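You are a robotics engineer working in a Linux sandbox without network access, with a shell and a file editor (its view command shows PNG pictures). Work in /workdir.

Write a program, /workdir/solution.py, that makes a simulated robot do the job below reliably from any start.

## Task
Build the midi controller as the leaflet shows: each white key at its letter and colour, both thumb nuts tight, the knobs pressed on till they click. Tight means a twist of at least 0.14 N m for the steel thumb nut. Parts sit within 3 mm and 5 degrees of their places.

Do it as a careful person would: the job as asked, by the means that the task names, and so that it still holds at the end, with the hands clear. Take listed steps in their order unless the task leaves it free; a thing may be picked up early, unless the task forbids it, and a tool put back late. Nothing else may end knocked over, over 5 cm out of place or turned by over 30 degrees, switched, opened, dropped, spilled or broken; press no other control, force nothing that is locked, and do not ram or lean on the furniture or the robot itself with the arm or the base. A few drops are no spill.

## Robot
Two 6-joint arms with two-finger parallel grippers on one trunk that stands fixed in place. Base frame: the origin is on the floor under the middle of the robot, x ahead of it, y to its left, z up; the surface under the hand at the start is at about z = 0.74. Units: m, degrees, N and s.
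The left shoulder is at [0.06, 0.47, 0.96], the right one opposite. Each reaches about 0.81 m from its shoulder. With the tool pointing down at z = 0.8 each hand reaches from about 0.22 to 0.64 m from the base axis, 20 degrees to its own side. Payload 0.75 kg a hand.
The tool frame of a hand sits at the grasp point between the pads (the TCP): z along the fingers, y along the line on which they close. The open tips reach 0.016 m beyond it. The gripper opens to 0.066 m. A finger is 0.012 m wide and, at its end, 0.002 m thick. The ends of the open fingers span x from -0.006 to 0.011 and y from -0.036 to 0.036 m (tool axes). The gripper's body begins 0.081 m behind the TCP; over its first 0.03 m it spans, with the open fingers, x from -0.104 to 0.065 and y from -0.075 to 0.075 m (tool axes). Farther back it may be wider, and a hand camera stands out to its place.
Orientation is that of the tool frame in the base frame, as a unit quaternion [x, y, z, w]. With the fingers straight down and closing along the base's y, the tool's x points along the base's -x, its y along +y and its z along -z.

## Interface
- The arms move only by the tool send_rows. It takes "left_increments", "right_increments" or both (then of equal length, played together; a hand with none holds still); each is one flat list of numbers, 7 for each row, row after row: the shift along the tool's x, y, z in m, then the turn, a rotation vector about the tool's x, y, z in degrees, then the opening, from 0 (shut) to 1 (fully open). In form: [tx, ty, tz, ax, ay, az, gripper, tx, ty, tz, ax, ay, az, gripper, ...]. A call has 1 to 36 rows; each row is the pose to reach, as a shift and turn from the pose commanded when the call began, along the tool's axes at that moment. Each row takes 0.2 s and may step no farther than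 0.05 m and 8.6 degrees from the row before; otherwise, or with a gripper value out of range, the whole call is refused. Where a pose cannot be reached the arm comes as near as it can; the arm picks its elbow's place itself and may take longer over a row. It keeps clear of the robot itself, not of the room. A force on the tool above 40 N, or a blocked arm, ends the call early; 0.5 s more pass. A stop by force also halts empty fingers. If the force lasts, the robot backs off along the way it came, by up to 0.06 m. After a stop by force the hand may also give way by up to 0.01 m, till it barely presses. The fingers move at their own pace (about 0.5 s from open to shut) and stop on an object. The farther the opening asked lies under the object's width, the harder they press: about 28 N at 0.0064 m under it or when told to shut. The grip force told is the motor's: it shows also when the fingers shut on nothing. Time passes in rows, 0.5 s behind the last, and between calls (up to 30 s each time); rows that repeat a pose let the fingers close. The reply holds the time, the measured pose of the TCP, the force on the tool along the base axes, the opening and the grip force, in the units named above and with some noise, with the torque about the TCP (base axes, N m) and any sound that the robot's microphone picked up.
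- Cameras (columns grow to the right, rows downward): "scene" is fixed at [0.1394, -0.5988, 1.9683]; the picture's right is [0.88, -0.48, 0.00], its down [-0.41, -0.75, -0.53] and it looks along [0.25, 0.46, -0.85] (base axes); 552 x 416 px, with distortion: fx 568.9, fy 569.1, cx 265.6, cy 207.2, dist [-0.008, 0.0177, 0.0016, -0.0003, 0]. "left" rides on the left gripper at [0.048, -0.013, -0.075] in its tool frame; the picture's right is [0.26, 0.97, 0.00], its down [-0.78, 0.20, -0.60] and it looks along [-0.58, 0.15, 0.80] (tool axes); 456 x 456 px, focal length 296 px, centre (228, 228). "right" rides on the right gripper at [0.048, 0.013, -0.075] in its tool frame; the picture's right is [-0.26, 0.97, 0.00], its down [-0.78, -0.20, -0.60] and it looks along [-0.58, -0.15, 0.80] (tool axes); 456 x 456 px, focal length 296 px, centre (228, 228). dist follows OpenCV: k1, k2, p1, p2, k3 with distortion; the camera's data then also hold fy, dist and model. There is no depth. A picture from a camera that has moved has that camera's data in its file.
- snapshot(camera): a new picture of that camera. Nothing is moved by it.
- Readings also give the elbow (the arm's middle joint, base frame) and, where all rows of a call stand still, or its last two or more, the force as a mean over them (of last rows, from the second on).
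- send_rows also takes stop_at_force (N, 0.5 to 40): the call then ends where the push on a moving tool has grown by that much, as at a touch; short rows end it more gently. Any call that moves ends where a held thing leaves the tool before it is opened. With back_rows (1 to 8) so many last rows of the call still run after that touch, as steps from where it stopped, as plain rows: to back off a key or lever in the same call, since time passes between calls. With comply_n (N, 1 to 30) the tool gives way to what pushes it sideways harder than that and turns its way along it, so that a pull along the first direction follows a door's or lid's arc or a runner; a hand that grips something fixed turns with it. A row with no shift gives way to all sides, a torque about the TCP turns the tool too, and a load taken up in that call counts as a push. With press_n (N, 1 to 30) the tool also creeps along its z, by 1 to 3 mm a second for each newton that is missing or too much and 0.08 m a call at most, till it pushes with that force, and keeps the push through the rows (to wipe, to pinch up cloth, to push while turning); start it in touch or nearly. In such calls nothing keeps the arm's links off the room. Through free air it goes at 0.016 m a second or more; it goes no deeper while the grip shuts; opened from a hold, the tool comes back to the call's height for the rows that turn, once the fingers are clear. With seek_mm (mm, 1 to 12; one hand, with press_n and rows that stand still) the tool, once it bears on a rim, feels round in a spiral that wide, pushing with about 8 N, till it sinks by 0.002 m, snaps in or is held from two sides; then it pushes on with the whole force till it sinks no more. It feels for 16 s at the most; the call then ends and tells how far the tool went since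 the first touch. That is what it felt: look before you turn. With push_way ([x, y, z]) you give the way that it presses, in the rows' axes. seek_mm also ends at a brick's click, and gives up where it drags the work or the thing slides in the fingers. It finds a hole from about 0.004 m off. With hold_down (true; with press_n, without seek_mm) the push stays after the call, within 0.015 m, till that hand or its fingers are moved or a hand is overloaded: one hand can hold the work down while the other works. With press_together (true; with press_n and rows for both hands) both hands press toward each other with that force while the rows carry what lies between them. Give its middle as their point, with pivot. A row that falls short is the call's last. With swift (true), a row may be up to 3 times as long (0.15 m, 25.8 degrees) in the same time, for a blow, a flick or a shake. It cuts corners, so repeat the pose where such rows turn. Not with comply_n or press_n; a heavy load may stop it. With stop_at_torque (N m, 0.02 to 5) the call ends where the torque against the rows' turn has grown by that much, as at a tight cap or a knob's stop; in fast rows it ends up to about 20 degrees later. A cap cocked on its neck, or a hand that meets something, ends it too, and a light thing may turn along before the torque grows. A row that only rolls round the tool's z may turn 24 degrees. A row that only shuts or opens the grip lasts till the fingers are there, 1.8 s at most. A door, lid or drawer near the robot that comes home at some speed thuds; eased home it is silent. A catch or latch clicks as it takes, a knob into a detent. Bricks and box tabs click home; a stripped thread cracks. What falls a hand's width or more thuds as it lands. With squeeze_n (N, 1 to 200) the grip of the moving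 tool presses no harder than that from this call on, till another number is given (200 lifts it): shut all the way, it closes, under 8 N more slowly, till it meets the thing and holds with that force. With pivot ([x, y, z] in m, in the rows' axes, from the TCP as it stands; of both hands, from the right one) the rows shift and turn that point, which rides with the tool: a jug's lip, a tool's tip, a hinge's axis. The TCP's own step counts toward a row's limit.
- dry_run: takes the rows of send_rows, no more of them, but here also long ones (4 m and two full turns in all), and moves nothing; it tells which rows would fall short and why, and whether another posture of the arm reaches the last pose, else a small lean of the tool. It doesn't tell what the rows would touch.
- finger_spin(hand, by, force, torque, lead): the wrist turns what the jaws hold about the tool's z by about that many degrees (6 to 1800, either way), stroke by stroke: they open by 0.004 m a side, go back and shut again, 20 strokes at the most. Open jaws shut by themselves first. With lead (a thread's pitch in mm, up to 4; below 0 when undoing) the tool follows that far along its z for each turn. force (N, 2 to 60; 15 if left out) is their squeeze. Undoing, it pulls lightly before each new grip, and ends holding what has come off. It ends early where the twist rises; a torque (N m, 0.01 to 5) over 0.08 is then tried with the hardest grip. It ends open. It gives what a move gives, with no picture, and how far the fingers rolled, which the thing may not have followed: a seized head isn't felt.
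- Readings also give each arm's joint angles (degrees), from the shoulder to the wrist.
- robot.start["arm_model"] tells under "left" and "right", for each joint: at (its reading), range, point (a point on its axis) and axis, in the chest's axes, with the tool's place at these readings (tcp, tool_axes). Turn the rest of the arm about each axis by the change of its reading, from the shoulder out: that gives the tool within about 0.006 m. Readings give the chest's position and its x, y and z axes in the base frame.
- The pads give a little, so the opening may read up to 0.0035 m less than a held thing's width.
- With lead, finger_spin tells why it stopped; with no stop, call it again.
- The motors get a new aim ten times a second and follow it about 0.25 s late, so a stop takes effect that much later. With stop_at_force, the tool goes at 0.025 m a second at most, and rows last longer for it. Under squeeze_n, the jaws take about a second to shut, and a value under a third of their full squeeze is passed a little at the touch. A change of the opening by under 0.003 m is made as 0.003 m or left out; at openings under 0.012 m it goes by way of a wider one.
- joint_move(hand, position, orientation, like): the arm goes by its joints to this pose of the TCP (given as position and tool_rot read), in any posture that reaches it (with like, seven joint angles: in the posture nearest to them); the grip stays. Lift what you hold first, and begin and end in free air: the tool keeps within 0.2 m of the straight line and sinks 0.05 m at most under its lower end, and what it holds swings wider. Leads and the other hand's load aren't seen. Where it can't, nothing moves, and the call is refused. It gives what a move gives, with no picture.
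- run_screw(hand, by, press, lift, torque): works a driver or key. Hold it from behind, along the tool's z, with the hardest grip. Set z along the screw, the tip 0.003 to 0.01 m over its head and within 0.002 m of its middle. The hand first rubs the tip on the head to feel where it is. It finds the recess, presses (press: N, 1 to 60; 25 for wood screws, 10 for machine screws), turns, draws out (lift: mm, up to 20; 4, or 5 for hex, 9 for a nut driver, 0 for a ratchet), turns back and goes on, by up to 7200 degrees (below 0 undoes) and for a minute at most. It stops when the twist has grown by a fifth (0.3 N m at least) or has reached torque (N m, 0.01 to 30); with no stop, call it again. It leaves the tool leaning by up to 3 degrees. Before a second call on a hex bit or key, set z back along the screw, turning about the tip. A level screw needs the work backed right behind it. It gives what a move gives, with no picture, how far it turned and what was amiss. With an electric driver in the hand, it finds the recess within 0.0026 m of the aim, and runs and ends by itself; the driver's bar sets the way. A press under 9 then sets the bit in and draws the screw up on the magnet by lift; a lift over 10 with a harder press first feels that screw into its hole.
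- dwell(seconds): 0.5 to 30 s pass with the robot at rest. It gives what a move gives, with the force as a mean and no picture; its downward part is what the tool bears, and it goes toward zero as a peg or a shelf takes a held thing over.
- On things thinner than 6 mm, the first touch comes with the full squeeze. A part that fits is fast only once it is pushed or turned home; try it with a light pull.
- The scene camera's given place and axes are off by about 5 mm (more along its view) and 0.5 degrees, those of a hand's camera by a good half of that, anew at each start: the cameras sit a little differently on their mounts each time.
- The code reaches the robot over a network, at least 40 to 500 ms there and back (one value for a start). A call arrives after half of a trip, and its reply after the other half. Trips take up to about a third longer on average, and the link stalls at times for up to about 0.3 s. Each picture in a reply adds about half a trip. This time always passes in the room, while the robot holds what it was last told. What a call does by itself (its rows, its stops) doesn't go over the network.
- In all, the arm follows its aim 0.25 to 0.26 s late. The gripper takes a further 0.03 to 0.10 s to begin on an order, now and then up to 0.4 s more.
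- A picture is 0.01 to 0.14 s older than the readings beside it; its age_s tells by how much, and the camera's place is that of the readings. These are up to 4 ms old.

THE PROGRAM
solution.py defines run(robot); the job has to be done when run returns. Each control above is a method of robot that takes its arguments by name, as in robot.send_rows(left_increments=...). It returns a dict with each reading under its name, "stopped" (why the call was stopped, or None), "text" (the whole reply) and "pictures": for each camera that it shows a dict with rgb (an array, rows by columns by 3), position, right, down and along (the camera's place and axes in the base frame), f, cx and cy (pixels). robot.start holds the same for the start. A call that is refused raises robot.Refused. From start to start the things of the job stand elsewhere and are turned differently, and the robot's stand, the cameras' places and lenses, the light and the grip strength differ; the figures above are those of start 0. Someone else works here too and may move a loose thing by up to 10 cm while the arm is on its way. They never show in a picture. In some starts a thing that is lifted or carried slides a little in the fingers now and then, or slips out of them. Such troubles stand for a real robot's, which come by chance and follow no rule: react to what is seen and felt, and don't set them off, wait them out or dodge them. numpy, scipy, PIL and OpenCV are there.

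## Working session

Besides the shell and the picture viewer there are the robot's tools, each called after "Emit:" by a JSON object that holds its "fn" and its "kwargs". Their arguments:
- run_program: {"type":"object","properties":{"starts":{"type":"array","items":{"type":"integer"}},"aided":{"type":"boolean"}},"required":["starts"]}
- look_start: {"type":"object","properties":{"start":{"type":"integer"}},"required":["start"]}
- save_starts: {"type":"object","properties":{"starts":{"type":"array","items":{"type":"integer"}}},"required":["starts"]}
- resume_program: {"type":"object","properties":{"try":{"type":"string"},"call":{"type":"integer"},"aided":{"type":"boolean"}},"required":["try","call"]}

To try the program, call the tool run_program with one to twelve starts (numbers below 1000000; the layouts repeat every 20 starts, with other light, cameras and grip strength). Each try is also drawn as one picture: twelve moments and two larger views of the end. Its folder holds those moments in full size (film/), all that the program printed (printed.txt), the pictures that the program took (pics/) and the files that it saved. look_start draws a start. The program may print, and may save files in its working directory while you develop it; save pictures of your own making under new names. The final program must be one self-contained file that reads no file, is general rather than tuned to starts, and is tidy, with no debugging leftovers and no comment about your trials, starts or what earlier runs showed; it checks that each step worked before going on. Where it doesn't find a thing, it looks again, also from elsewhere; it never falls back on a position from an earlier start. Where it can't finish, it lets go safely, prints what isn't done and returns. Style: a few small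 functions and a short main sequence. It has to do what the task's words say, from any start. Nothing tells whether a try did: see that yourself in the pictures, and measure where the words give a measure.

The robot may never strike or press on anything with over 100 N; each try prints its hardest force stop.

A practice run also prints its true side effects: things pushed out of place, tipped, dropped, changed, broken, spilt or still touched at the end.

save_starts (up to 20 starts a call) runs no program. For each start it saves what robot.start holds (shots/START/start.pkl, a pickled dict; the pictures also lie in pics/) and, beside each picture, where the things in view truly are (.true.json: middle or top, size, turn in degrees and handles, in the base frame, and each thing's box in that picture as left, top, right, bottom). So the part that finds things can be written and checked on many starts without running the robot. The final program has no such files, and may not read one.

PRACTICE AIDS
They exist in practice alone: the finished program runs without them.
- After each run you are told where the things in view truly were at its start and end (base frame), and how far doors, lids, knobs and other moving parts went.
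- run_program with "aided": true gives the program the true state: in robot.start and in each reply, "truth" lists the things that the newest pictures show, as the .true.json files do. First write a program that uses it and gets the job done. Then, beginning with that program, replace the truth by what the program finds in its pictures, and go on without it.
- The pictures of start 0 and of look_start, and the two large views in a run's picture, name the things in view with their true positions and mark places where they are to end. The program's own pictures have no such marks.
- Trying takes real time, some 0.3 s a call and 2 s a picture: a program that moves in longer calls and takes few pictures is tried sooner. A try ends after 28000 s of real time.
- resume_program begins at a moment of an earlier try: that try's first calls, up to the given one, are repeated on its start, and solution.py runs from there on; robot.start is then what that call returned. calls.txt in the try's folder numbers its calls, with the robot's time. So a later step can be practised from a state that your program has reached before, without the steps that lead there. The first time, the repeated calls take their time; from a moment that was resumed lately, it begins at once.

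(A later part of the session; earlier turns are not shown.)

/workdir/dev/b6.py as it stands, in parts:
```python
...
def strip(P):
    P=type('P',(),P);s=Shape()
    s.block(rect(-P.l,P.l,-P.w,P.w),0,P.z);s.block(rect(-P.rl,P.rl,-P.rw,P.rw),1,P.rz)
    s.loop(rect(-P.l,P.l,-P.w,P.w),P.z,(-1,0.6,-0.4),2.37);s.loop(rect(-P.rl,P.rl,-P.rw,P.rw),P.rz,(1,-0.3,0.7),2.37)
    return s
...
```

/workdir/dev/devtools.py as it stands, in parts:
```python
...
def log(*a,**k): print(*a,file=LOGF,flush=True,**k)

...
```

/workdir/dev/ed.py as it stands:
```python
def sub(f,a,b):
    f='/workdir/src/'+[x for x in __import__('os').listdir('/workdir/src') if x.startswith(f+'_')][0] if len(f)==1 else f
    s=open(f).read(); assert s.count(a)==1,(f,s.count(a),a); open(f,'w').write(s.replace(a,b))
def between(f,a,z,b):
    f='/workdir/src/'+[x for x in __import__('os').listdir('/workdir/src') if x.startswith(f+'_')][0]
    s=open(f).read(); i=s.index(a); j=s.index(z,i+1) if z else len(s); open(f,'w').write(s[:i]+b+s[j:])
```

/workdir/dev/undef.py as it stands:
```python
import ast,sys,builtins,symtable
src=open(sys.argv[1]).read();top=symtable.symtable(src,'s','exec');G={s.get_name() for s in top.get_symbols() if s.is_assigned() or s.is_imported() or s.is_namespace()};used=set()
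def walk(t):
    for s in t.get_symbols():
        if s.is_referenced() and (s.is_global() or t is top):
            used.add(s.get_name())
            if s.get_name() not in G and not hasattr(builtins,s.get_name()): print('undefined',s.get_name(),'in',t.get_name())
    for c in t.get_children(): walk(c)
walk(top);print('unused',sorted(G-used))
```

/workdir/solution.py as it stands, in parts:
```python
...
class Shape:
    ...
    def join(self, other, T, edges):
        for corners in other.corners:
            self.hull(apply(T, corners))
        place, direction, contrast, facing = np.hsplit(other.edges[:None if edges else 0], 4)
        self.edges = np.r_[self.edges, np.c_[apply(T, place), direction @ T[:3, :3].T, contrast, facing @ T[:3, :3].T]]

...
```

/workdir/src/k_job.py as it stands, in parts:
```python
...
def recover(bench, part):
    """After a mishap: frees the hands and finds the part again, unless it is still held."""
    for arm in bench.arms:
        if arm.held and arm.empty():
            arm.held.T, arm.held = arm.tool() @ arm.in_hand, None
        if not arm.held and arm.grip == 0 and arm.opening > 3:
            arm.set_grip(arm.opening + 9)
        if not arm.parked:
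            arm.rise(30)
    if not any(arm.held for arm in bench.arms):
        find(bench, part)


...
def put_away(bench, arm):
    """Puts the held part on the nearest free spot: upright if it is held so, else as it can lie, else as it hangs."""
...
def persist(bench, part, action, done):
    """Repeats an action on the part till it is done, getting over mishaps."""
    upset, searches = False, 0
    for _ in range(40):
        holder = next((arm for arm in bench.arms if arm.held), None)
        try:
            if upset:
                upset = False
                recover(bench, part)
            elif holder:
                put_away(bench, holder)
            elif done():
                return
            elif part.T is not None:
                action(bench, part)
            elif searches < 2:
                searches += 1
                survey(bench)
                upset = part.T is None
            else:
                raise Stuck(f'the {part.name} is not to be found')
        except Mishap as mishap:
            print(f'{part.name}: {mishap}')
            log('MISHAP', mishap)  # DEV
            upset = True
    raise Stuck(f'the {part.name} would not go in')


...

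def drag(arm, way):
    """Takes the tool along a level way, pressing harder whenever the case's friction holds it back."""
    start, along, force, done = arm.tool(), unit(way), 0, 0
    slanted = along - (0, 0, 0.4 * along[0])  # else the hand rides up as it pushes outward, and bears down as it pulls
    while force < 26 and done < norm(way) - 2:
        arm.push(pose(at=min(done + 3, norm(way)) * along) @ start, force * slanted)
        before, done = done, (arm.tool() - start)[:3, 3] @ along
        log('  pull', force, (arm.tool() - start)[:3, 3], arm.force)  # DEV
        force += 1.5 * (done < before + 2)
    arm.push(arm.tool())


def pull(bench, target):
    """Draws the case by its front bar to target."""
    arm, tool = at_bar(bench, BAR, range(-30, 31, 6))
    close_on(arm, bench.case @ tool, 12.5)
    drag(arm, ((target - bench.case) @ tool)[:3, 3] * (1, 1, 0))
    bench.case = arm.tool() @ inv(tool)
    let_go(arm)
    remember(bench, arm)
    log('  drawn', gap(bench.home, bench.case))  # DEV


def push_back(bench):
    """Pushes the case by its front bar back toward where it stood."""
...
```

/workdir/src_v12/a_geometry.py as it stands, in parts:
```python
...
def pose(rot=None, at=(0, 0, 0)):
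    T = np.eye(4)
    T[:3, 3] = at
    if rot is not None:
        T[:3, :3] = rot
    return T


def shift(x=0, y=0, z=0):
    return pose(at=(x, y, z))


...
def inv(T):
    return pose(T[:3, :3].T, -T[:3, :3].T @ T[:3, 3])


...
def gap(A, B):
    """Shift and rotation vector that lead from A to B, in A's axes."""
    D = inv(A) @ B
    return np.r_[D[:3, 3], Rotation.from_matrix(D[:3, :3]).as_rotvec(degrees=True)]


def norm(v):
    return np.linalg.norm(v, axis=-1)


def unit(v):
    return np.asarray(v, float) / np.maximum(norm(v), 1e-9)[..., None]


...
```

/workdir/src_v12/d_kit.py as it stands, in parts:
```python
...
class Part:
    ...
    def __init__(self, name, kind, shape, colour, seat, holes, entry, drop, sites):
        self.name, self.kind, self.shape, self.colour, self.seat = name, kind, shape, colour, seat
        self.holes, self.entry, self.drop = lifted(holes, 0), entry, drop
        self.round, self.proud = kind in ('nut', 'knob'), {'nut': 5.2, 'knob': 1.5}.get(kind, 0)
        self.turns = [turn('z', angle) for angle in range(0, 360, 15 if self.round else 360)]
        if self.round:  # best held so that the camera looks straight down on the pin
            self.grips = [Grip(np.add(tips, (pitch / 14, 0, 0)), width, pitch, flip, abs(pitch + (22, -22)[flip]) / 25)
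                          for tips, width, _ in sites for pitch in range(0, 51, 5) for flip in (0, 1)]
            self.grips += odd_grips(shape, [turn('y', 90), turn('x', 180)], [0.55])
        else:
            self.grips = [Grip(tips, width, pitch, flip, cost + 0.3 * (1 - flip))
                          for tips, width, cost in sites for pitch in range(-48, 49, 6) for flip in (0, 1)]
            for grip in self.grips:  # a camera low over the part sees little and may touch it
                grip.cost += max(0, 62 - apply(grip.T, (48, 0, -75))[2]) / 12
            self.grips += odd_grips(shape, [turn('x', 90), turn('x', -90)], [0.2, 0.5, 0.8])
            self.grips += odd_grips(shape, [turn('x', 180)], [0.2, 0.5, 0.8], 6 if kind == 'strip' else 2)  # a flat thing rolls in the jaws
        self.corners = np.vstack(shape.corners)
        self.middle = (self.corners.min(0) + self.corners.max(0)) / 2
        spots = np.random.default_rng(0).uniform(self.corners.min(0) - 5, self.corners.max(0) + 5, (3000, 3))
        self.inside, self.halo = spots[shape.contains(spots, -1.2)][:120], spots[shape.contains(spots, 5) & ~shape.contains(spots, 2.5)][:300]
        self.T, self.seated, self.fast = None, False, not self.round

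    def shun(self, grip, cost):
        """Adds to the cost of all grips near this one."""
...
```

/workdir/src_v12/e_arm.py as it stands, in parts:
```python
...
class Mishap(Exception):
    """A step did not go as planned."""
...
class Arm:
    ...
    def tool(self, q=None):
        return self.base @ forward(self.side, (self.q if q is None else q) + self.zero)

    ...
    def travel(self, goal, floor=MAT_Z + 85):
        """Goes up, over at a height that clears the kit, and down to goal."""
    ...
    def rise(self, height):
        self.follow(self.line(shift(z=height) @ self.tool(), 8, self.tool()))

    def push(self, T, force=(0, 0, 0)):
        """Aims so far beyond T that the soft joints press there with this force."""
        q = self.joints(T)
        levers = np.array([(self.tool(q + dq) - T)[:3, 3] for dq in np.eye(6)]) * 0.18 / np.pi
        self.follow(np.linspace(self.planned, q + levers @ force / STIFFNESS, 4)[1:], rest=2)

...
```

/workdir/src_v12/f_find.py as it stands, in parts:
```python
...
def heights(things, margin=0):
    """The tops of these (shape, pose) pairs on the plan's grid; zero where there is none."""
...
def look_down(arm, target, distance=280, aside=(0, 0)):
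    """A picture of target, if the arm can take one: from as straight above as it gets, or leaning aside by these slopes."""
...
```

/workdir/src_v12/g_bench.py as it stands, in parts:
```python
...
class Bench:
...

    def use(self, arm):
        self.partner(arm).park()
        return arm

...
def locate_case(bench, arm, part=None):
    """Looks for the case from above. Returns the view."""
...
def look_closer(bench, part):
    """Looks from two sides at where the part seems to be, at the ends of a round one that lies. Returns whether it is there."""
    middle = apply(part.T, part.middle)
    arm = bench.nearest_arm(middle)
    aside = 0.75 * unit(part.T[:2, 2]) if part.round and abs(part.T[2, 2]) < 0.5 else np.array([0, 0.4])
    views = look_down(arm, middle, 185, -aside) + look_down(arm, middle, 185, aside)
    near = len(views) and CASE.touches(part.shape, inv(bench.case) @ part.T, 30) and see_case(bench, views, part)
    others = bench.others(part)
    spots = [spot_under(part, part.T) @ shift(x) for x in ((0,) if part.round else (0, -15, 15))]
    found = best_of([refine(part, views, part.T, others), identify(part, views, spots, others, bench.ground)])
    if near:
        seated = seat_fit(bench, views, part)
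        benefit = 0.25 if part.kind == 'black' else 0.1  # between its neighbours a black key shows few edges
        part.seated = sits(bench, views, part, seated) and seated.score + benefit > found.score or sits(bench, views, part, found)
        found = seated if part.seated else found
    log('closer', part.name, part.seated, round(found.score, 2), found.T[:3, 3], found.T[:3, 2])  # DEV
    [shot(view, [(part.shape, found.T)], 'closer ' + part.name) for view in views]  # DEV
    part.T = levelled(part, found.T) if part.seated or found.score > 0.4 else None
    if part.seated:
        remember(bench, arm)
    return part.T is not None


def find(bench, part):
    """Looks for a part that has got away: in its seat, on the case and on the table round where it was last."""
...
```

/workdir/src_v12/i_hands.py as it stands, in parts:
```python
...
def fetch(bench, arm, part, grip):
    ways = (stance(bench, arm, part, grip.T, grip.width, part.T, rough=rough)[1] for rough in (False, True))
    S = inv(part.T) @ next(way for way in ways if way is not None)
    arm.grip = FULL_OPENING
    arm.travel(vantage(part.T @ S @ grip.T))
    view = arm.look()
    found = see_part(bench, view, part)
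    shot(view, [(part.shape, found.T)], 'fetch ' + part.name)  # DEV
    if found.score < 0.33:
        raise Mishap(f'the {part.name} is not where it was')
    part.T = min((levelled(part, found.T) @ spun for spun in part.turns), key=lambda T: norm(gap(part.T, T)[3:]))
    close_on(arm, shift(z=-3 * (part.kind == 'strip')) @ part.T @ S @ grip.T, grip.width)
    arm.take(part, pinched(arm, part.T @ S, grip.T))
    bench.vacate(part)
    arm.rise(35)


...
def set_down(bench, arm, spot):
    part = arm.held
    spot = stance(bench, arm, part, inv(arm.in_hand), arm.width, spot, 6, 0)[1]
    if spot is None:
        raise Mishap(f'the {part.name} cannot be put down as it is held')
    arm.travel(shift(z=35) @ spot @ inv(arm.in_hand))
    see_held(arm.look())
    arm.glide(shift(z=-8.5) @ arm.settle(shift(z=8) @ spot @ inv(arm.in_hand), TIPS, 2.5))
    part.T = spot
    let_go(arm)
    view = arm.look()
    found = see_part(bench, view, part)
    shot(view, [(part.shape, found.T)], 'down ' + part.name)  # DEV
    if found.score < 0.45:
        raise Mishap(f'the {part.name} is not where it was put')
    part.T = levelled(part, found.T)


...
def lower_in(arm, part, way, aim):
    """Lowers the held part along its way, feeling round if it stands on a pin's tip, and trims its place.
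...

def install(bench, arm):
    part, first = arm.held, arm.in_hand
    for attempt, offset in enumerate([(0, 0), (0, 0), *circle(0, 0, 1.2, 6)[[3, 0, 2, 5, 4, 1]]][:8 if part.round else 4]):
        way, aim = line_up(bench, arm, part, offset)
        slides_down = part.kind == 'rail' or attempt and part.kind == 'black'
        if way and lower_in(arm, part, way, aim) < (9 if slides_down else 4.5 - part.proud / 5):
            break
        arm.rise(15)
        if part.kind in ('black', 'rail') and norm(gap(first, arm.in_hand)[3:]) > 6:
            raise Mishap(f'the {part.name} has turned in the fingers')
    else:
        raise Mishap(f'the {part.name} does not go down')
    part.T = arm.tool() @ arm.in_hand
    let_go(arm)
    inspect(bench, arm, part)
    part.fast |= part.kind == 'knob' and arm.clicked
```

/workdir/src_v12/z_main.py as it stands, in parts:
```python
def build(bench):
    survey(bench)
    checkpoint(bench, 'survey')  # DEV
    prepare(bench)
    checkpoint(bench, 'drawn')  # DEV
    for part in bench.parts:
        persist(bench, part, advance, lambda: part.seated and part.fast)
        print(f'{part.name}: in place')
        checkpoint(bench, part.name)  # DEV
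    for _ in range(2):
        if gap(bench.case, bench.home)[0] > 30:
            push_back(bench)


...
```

```bash
cd /workdir; cat > /tmp/e.py <<'E'
from ed import *
sub('i','''def install(bench, arm):''','''def comes_free(arm):
    """Lifts the held part a little and returns whether it came. One that sticks is on its pins."""
    low = arm.tool()
    arm.rise(15)
    if arm.tool()[2, 3] > low[2, 3] + 4:
        return True
    log('  sticks', arm.force)  # DEV
    arm.push(low)
    return False


def install(bench, arm):''')
sub('i','''        if way and lower_in(arm, part, way, aim) < (9 if slides_down else 4.5 - part.proud / 5):
            break
        arm.rise(15)
''','''        if way and (lower_in(arm, part, way, aim) < (9 if slides_down else 4.7) or not comes_free(arm)):
            break
''')
sub('i','''    if found.score < 0.33:
        raise Mishap(f'the {part.name} is not where it was')''','''    if found.score < 0.33:
        part.end_views = [view] if part.kind == 'knob' else []
        raise Mishap(f'the {part.name} is not where it was')''')
sub('i','''    arm.travel(shift(z=35) @ spot @ inv(arm.in_hand))
''','''    bench.bare &= heights([(part.shape, spot)], 8) == 0
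    arm.travel(shift(z=35) @ spot @ inv(arm.in_hand))
''')
sub('g','''    views = look_down(arm, middle, 185, -aside) + look_down(arm, middle, 185, aside)
''','''    views, part.end_views = part.end_views + look_down(arm, middle, 185, -aside) + look_down(arm, middle, 185, aside), []
''')
sub('d','''        self.T, self.seated, self.fast = None, False, not self.round
''','''        self.T, self.seated, self.fast = None, False, not self.round
        self.end_views = []  # pictures from low down that tell a lying knob's two ends apart
''')
sub('k','''    """After a mishap: frees the hands and finds the part again, unless it is still held."""''','''    """After a mishap: frees the hands and finds the case again, and the part unless it is still held."""''')
sub('k','''    if not any(arm.held for arm in bench.arms):
        find(bench, part)
''','''    if bench.holder():
        locate_case(bench, bench.use(bench.holder()), bench.holder().held)
    else:
        find(bench, part)
''')
sub('k','''        holder = next((arm for arm in bench.arms if arm.held), None)
''','')
sub('k','''            elif holder:
                put_away(bench, holder)''','''            elif bench.holder():
                put_away(bench, bench.holder())''')
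sub('g','''    def use(self, arm):''','''    def holder(self):
        return next((arm for arm in self.arms if arm.held), None)

    def use(self, arm):''')
between('k','def drag(arm, way):','def pull(bench','''def drag(arm, way):
    """Takes the tool along a level way, pressing harder whenever the case's friction holds it back."""
    start, along, force, done = arm.tool(), unit(way), np.zeros(3), 0
    slanted = along - (0, 0, 0.4 * along[0])  # else the hand rides up as it pushes outward, and bears down as it pulls
    while force @ along < 20 and done < norm(way) - 2:
        arm.push(pose(at=min(done + 3, norm(way)) * along) @ start, force)
        moved = (arm.tool() - start)[:3, 3]
        log('  pull', force, moved, arm.force)  # DEV
        force += 1.5 * (moved @ along < done + 2) * slanted - (0, 0, 0.15 * moved[2])
        done = moved @ along
    arm.push(arm.tool())


''')
sub('z','''        if gap(bench.case, bench.home)[0] > 30:
            push_back(bench)''','''        if gap(bench.case, bench.home)[0] > 30:
            with contextlib.suppress(Mishap):
                push_back(bench)''')
E
dev/py /tmp/e.py; sed -n '/^def drag/,/^def push_back/p' src/k_job.py; cat dev/m9.py dev/mkr.sh dev/mk.sh; grep CHECKPOINT runs/036_start10{3,4,7,8}/log.txt runs/036_start113/log.txt | grep -E "rail|green"
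```

```text
def drag(arm, way):
    """Takes the tool along a level way, pressing harder whenever the case's friction holds it back."""
    start, along, force, done = arm.tool(), unit(way), np.zeros(3), 0
    slanted = along - (0, 0, 0.4 * along[0])  # else the hand rides up as it pushes outward, and bears down as it pulls
    while force @ along < 20 and done < norm(way) - 2:
        arm.push(pose(at=min(done + 3, norm(way)) * along) @ start, force)
        moved = (arm.tool() - start)[:3, 3]
        log('  pull', force, moved, arm.force)  # DEV
        force += 1.5 * (moved @ along < done + 2) * slanted - (0, 0, 0.15 * moved[2])
        done = moved @ along
    arm.push(arm.tool())


def pull(bench, target):
    """Draws the case by its front bar to target."""
    arm, tool = at_bar(bench, BAR, range(-30, 31, 6))
    close_on(arm, bench.case @ tool, 12.5)
    drag(arm, ((target - bench.case) @ tool)[:3, 3] * (1, 1, 0))
    bench.case = arm.tool() @ inv(tool)
    let_go(arm)
    remember(bench, arm)
    log('  drawn', gap(bench.home, bench.case))  # DEV


def push_back(bench):
import traceback
def run(robot):
    b=dev_bench(robot);log('start')
    try:
        p=b.parts[0];find(b,p)
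        persist(b,p,advance,lambda:p.seated and p.fast);checkpoint(b,p.name)
    except Exception as e:
        print(traceback.format_exc()[-300:]);log(traceback.format_exc())
    print(sum(p.seated and p.fast for p in b.parts),'of 19',b.robot.n)
#!/bin/bash
# usage: mkr.sh main.py run:checkpoint ... ; prints the calls to resume from
cd /workdir; m=$1; shift; python3 - "$@" <<'P' > /tmp/state.py
import sys,glob,pickle,zlib,base64
S=[]
for a in sys.argv[1:]:
    r,t=a.split(':');d=glob.glob('/workdir/runs/'+r)[0];S.append(pickle.load(open(f'{d}/ck_{t}.pkl','rb')));print(d.split('/')[-1],S[-1]['n'],file=sys.stderr)
print('STATES=pickle.loads(zlib.decompress(base64.b64decode(%r)))'%base64.b64encode(zlib.compress(pickle.dumps(S))))
P
cat src/[a-z]_*.py dev/devtools.py /tmp/state.py "$m" > solution.py; python3 -m py_compile solution.py
#!/bin/bash
# usage: mk.sh main.py  -> solution.py from src/*.py (without the z_ main) plus main
cd /workdir; cat src/[a-z]_*.py dev/devtools.py "$1" > solution.py; python3 -m py_compile solution.py
runs/036_start103/log.txt:CHECKPOINT control rail 1294 cpu 162
runs/036_start103/log.txt:CHECKPOINT green knob 2148 cpu 213
runs/036_start104/log.txt:CHECKPOINT control rail 1110 cpu 171
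runs/036_start104/log.txt:CHECKPOINT green knob 2134 cpu 246
runs/036_start107/log.txt:CHECKPOINT control rail 1030 cpu 177
runs/036_start107/log.txt:CHECKPOINT green knob 1808 cpu 239
runs/036_start108/log.txt:CHECKPOINT control rail 982 cpu 165
runs/036_start108/log.txt:CHECKPOINT green knob 1993 cpu 240
runs/036_start113/log.txt:CHECKPOINT control rail 1252 cpu 258
runs/036_start113/log.txt:CHECKPOINT green knob 1946 cpu 297
```

```bash
cd /workdir; cp -r src src_v13; cat > dev/final.sh <<'E'
#!/bin/bash
cd /workdir; python3 - <<'P'
import glob,re
parts=[]
for f in sorted(glob.glob('src/[a-z]_*.py')):
    t='\n'.join(l.rstrip() for l in open(f).read().split('\n') if not l.rstrip().endswith('# DEV'))
    parts.append(t.strip('\n'))
s='\n\n\n'.join(parts)+'\n'
s=re.sub(r'\n{4,}','\n\n\n',s)
open('solution.py','w').write(s)
P
python3 -m py_compile solution.py && python3 dev/undef.py solution.py; wc -l solution.py; grep -nE "DEV|log\(|shot\(|save\(|trace\(|open\(|pickle|truth" solution.py
E
chmod +x dev/final.sh; dev/final.sh; sed -n 1,365p solution.py
```

```text
unused ['run']
2059 solution.py
763:        picture = self.robot.snapshot(camera=self.side)['pictures'][self.side]
813:# Hues against the mat: log(red / green) and log(blue / green).
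823:        logs = np.log((cv2.GaussianBlur(view.rgb, (0, 0), 1.0) + 4) / (view.arm.mat_colour + 4))
"""Builds the MIDI controller from its kit. Lengths are in mm, angles in degrees, poses are 4x4 matrices."""
import contextlib
import functools
import itertools

import cv2
import numpy as np
from scipy.optimize import least_squares
from scipy.spatial import ConvexHull
from scipy.spatial.transform import Rotation

# ---------------------------------------------------------------- geometry


def pose(rot=None, at=(0, 0, 0)):
    T = np.eye(4)
    T[:3, 3] = at
    if rot is not None:
        T[:3, :3] = rot
    return T


def shift(x=0, y=0, z=0):
    return pose(at=(x, y, z))


def turn(axis, angle):
    i, j = {'x': (1, 2), 'y': (2, 0), 'z': (0, 1)}[axis]
    T = np.eye(4)
    T[i, i] = T[j, j] = np.cos(np.radians(angle))
    T[j, i] = np.sin(np.radians(angle))
    T[i, j] = -T[j, i]
    return T


def inv(T):
    return pose(T[:3, :3].T, -T[:3, :3].T @ T[:3, 3])


def apply(T, points):
    return np.asarray(points, float) @ T[:3, :3].T + T[:3, 3]


def step(x):
    """The pose for a shift and a rotation vector."""
    return pose(Rotation.from_rotvec(x[3:], degrees=True).as_matrix(), x[:3])


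def gap(A, B):
    """Shift and rotation vector that lead from A to B, in A's axes."""
    D = inv(A) @ B
    return np.r_[D[:3, 3], Rotation.from_matrix(D[:3, :3]).as_rotvec(degrees=True)]


def norm(v):
    return np.linalg.norm(v, axis=-1)


def unit(v):
    return np.asarray(v, float) / np.maximum(norm(v), 1e-9)[..., None]


def heading(T):
    return np.degrees(np.arctan2(T[1, 0], T[0, 0]))


def rect(x0, x1, y0, y1):
    return [(x0, y0), (x1, y0), (x1, y1), (x0, y1)]


def circle(x, y, radius, n=16):
    a = np.arange(n) * 2 * np.pi / n
    return np.c_[x + radius * np.cos(a), y + radius * np.sin(a)]


def lifted(outline, z):
    return np.c_[outline, np.full(len(outline), z)]


# ---------------------------------------------------------------- fitting models to pictures

FOCAL, CENTRE, SIZE = 295.9, 228.0, 456
FINGER = [[(7.3, 0, 16.5), (-2.8, 0, 16.5), (7.3, 1.5, 16.5), (20.6, 28.5, -45), (-24, 2, -45), (-24, 28, -45), (12, 5, -45)],
          [(27, 6, -45), (27.5, 24, -44.5), (32, 6, -53), (32, 24, -53), (-30, 2, -75), (-30, 60, -75), (20, 42, -45),
           (22, 6, -68), (22, 50, -68)]]


class Shape:
    """A rigid thing: convex blocks that hide what is behind them, and the edges that a camera sees of it.
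    From farther off than sharp, the edges' contrasts blur into each other."""

    def __init__(self, sharp=np.inf):
        self.blocks, self.corners, self.rods, self.sharp = [], [], [], sharp
        self.edges, self.skin = np.zeros((0, 12)), np.zeros((0, 3))

    def hull(self, corners):
        hull = ConvexHull(corners)
        self.corners.append(hull.points)
        self.blocks.append(np.unique(hull.equations.round(6), axis=0))
        pairs = {tuple(sorted(pair)) for face in hull.simplices for pair in itertools.combinations(face, 2)}
        lines = [np.linspace(a, b, 2 + int(norm(b - a) / 8)) for a, b in hull.points[np.array(list(pairs))]]
        self.skin = np.unique(np.vstack([self.skin, *lines]), axis=0)

    def block(self, outline, z0, z1):
        self.hull(np.r_[lifted(outline, z0), lifted(outline, z1)])

    def edge(self, a, b, contrast=(0, 0, 0), spacing=2.5, facing=(0, 0, 0)):
        """contrast: the colour on the left of a -> b less the one on its right; zero takes any edge.
        With facing, the edge counts only when it is seen from that side or from below."""
        a, b = np.array(a, float), np.array(b, float)
        n = max(1, int(norm(b - a) / spacing))
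        along = (np.arange(n)[:, None] + 1) / (n + 1)
        self.edges = np.r_[self.edges, np.c_[a + along * (b - a), np.tile(np.r_[unit(b - a), unit(contrast), facing], (n, 1))]]

    def loop(self, outline, z, contrast=(0, 0, 0), spacing=2.5, facing=(0, 0, 0)):
        corners = lifted(outline, z)
        for a, b in zip(corners, np.roll(corners, -1, 0)):
            self.edge(a, b, contrast, spacing, facing)

    def walls(self, outline, z0, z1, spacing=4):
        """The foot and the upright edges of a prism."""
        corners = lifted(outline, z0)
        for a, b in zip(corners, np.roll(corners, -1, 0)):
            self.edge(a, b, spacing=spacing, facing=np.cross(unit(b - a), (0, 0, 1)) - (0, 0, 0.25))
            if len(corners) < 10:
                self.edge(a, a + (0, 0, z1 - z0))

    def drum(self, radius, z0, z1, x=0, y=0):
        self.block(circle(x, y, radius), z0, z1)
        self.loop(circle(x, y, radius + 0.1, 24), z1)
        self.walls(circle(x, y, radius + 0.1, 24), z0, z1)
        self.rods.append((x, y, radius, z0, z1))

    def join(self, other, T, edges):
        for corners in other.corners:
            self.hull(apply(T, corners))
        place, direction, contrast, facing = np.hsplit(other.edges[:None if edges else 0], 4)
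        self.edges = np.r_[self.edges, np.c_[apply(T, place), direction @ T[:3, :3].T, contrast, facing @ T[:3, :3].T]]

    def outline(self, eye):
        """Edge samples (place, direction, contrast) as they are seen from eye, with the flanks of round rods."""
        rows = [self.edges[(((eye - self.edges[:, :3]) * self.edges[:, 9:]).sum(1) >= 0) | (eye[2] < 0), :9]]
        for x, y, radius, z0, z1 in self.rods:
            to = eye[:2] - (x, y)
            if norm(to) > 2 * radius:
                z = np.arange(z0 + 1, z1 - 0.5, 1.5)
                for s in (-1, 1):
                    a = np.arctan2(to[1], to[0]) + s * np.arccos(radius / norm(to))
                    row = np.tile(np.r_[x + radius * np.cos(a), y + radius * np.sin(a), 0, 0, 0, s, 0, 0, 0], (len(z), 1))
                    row[:, 2] = z
                    rows.append(row)
        rows = np.vstack(rows)
        ray = unit(eye - rows[:, :3])
        rows[abs(ray[:, 2]) < 0.2, 6:] = 0
        return rows[abs((ray * rows[:, 3:6]).sum(1)) < 0.93]

    def contains(self, points, swell=0):
        return np.any([(points @ planes[:, :3].T + planes[:, 3]).max(1) < swell for planes in self.blocks], axis=0)

    def touches(self, other, T, margin):
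        """Whether the other shape, standing at T in this one's frame, comes within margin."""
        for a, points in ((self, apply(T, other.skin)), (other, apply(inv(T), self.skin))):
            points = points[((points > a.skin.min(0) - margin) & (points < a.skin.max(0) + margin)).all(1)]
            if len(points) and a.contains(points, margin).any():
                return True
        return False

    def hides(self, eye, points, swell=-0.15):
        hidden = np.zeros(len(points), bool)
        for planes in self.blocks:
            near = planes[:, :3] @ eye + planes[:, 3] - swell
            far = points @ planes[:, :3].T + planes[:, 3] - swell
            cut = near / np.where(abs(near - far) < 1e-9, 1e-9, near - far)
            enter = np.where(near > 0, np.where(far < 0, cut, 2), 0).max(1)
            leave = np.where((near <= 0) & (far > 0), cut, 1).min(1)
            hidden |= enter < leave
        return hidden


def pixel(points):
    return CENTRE + FOCAL * points[..., :2] / np.maximum(points[..., 2:], 1)


def finger_mask(mount, opening, margin):
    mask = np.zeros((SIZE, SIZE), np.uint8)
    for piece, s in itertools.product(FINGER, (-1, 1)):
        corners = (np.array(piece) + (0, opening / 2, 0)) * (1, s, 1)
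        cv2.fillConvexPoly(mask, cv2.convexHull(pixel(apply(inv(mount), corners)).round().astype(np.int32)), 1)
    return cv2.dilate(mask, cv2.getStructuringElement(cv2.MORPH_ELLIPSE, (2 * margin + 1,) * 2)) > 0


class View:
    """A picture with the camera's pose and the pixels that the fingers cover."""

    def __init__(self, rgb, camera, covered):
        self.rgb, self.camera, self.covered = rgb.astype(np.float32), camera, covered
        self.smooth, self.tints = cv2.GaussianBlur(self.rgb, (0, 0), 0.7), None

    def colours(self, uv, image=None):
        flat = np.ascontiguousarray(uv.reshape(len(uv), -1, 2), np.float32)
        found = cv2.remap(self.smooth if image is None else image, flat, None, cv2.INTER_LINEAR, borderMode=cv2.BORDER_REPLICATE)
        return found.reshape(uv.shape[:-1] + (-1,))

    def shows(self, points, others=()):
        """Which of these points (base frame) are in the picture, clear of the fingers and of other things."""
        local = apply(inv(self.camera), points)
        uv = pixel(local)
        ok = (local[:, 2] > 20) & (abs(uv - CENTRE).max(1) < CENTRE - 4)
        ok[ok] = ~self.covered[tuple(uv[ok].round().astype(int).T[::-1])]
        for shape, T in others:
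            ok[ok] = ~shape.hides(apply(inv(T), self.camera[:3, 3]), apply(inv(T), points[ok]), 1.0)
        return ok

    def edges(self, shape, T, others=()):
        """The shape's edge samples that should be visible when it stands at T."""
        eye = apply(inv(T), self.camera[:3, 3])
        rows = shape.outline(eye)
        rows[:, 6:] *= T[2, 2] > 0.6 and norm(eye) < shape.sharp
        rows = rows[self.shows(apply(T, rows[:, :3]), others)]
        return rows[~shape.hides(eye, rows[:, :3])]

    def project(self, rows, T):
        """Pixels of edge samples, their normals toward the edge's left, and how the pixels move with a step of T."""
        M = inv(self.camera) @ T
        local = apply(M, rows[:, :3])
        uv = pixel(local)
        slope = np.concatenate([np.broadcast_to(np.eye(2), (len(rows), 2, 2)), -(local[:, :2] / local[:, 2:])[..., None]], 2)
        slope = slope @ M[:3, :3] * (FOCAL / local[:, 2, None, None])
        tangent = unit(np.einsum('nij,nj->ni', slope, rows[:, 3:6]))
        motion = np.concatenate([slope, np.cross(rows[:, None, :3], slope) * np.pi / 180], 2)
        return uv, tangent[:, ::-1] * (1, -1), motion


def strength(change, level, contrast):
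    """How well a change of colour across an edge matches the expected contrast, from 0 to 1."""
    size = np.where(contrast.any(-1), (change * contrast).sum(-1), norm(change))
    return np.maximum(size, 0) / (level + 30)


def edge_candidates(view, uv, normal, contrast, reach):
    """Offsets and weights of the colour steps within reach pixels to both sides of each edge sample."""
    s = np.arange(-reach - 2, reach + 3.0)
    line = uv[:, None] + s[:, None] * normal[:, None]
    profile = sum(view.colours(line + k * normal[:, None, ::-1] * (1, -1)) for k in (-1.5, 0, 1.5)) / 3
    change = (profile[:, 2:] - profile[:, :-2]) / 2
    size = strength(change, 0, contrast[:, None])
    a, b, c = size[:, :-2], size[:, 1:-1], size[:, 2:]
    offset = s[2:-2] + np.clip((c - a) / (2 * np.maximum(2 * b - a - c, 1e-6)), -0.5, 0.5)
    b = b * 30 / (profile[:, 2:-2].mean(2) + 30)
    return offset, ((size[:, 1:-1] >= a) & (size[:, 1:-1] > c)) * b ** 2 / (b ** 2 + 0.05 ** 2)


def balance(rows):
    """Weights for edge samples under which a long thing's few cross edges count as much as its sides."""
    across = abs(rows[:, 4]) > 0.75
    weight = 1 / np.maximum(np.where(across, across.sum(), (~across).sum()), 6)
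    return weight / weight.sum()


def slide(view, shape, T, span, swing, others=()):
    """Coarse search: the shift within span and the turn within swing, both level, at which most edges match."""
    rows = view.edges(shape, T, others)
    if len(rows) < 10:
        return T
    across = abs(rows[:, 4]) > 0.75
    rows = np.vstack([some[::1 + len(some) // 90] for some in (rows[across], rows[~across])])
    uv, normal, motion = view.project(rows, T)
    level = T[:3, :3].T
    scale = [norm(motion[:, :, :3] @ level[:, 0]).mean(), norm(motion[:, :, 3:] @ level[:, 2]).max()]
    pitch = max(2.0, span * scale[0] / 10)
    blurred = cv2.GaussianBlur(view.rgb, (0, 0), 0.6 * pitch)
    table = np.dstack([np.gradient(blurred, axis=1) * pitch, np.gradient(blurred, axis=0) * pitch, blurred.mean(2)])
    table[view.covered, :6] = 0
    grid = [np.linspace(-r, r, 2 * int(np.ceil(r * k / pitch)) + 1) for r, k in ((span, scale[0]), (swing, scale[1] / 1.5))]
    best = (-1, None)
    for angle in grid[1]:
        moves = np.array([np.r_[level @ (x, y, 0), level[:, 2] * angle] for x in grid[0] for y in grid[0]])
        at = np.clip(uv + np.einsum('nij,kj->kni', motion, moves), 0, SIZE - 1).round().astype(int)
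        found = table[at[..., 1], at[..., 0]]
        size = strength(found[..., :3] * normal[:, :1] + found[..., 3:6] * normal[:, 1:], found[..., 6], rows[:, 6:])
        score = size / (size + 0.15) @ balance(rows)
        if score.max() > best[0]:
            best = (score.max(), moves[score.argmax()])
    return T @ step(best[1])


class Fit:
    """A fitted pose, the share and number of edge samples that agree with it, and its information matrix."""

    def __init__(self, T, share=0.0, count=0, info=np.zeros((6, 6))):
        self.T, self.share, self.count, self.info, self.score = T, share, count, info, 0.0


def edge_terms(view, shape, T, others, reach):
    rows = view.edges(shape, T, others)
    if not len(rows):
        return rows, np.zeros((0, 6)), *np.zeros((2, 0, 2 * reach + 3))
    uv, normal, motion = view.project(rows, T)
    return rows, np.einsum('ni,nij->nj', normal, motion), *edge_candidates(view, uv, normal, rows[:, 6:], reach + 1)


def fit(views, shape, T, prior, spread, others=(), reaches=(8, 4, 2), pivot=np.eye(4)):
    """Moves T till the shape's edges lie on those of the pictures; spread tells how far it may stray from prior,
    along and about the axes of pivot, a pose in the shape's frame."""
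    loose = np.array([gap(pivot, step(0.01 * x) @ pivot) * 100 for x in np.eye(6)]) / spread
    hold = loose @ loose.T
    for reach in reaches:
        rows, J, offset, weight = map(np.vstack, zip(*[edge_terms(view, shape, T, others, reach) for view in views]))
        if len(J) < 8:
            return Fit(T)
        x, start, each = np.zeros(6), gap(prior, T), np.arange(len(J))
        for width in reach * np.array([0.8, 0.6, 0.45, 0.35]):
            miss = offset - (J @ x)[:, None]
            match = weight / (1 + (miss / width) ** 2) ** 2
            pick = match.argmax(1)
            w = match[each, pick] * 0.25
            info = J.T @ (J * w[:, None])
            x = np.linalg.solve(info + hold, J.T @ (w * offset[each, pick]) - hold @ start)
        T = T @ step(x)
    agree = (weight * (abs(offset - (J @ x)[:, None]) < 1.2)).max(1)
    return Fit(T, agree @ balance(rows), agree.sum(), info)


# ---------------------------------------------------------------- arm kinematics

SIGN = {'left': -1, 'right': 1}
UPPER, FORE, HAND, CRANK = 305.86, 300.0, 199.64, 11.227
DOWN = turn('y', 180)


def shoulder(side):
    return np.array([60.0, -470.0 * SIGN[side], 960.0])


def joint_frames(side, q):
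    """The frames behind each of the six joints; the last one is the tool's."""
    s = SIGN[side]
    links = (pose(at=shoulder(side)) @ turn('z', s * q[0]), turn('y', q[1] + CRANK), shift(z=UPPER) @ turn('y', q[2] - CRANK),
             shift(z=FORE) @ turn('z', s * q[3]), turn('y', q[4]), turn('z', s * q[5]) @ shift(z=HAND))
    return list(itertools.accumulate(links, np.matmul))


def forward(side, q):
    return joint_frames(side, q)[-1]


def stretch(side, T):
    return norm(T[:3, 3] - HAND * T[:3, 2] - shoulder(side))


def inverse(side, T):
    wrist = T[:3, 3] - HAND * T[:3, 2] - shoulder(side)
    d = np.clip(norm(wrist), 50, UPPER + FORE - 0.5)
    bend = np.degrees(np.arccos((d * d - UPPER ** 2 - FORE ** 2) / (2 * UPPER * FORE)))
    up = np.degrees(np.arctan2(norm(wrist[:2]), wrist[2]) - np.arccos((d * d + UPPER ** 2 - FORE ** 2) / (2 * UPPER * d)))
    azimuth = np.degrees(np.arctan2(wrist[1], wrist[0]))
    R = inv(turn('z', azimuth) @ turn('y', up + bend)) @ T
    a, b, c = np.degrees([np.arctan2(R[1, 2], R[0, 2]), np.arccos(np.clip(R[2, 2], -1, 1)), np.arctan2(R[2, 1], -R[2, 0])])
    s = SIGN[side]
    return np.array([s * azimuth, up - CRANK, bend + CRANK, s * a, b, s * c])


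# ---------------------------------------------------------------- the kit
# A part's origin is the middle of its underside, x runs along it. The case's x runs from its letters to its hinge pins.
```

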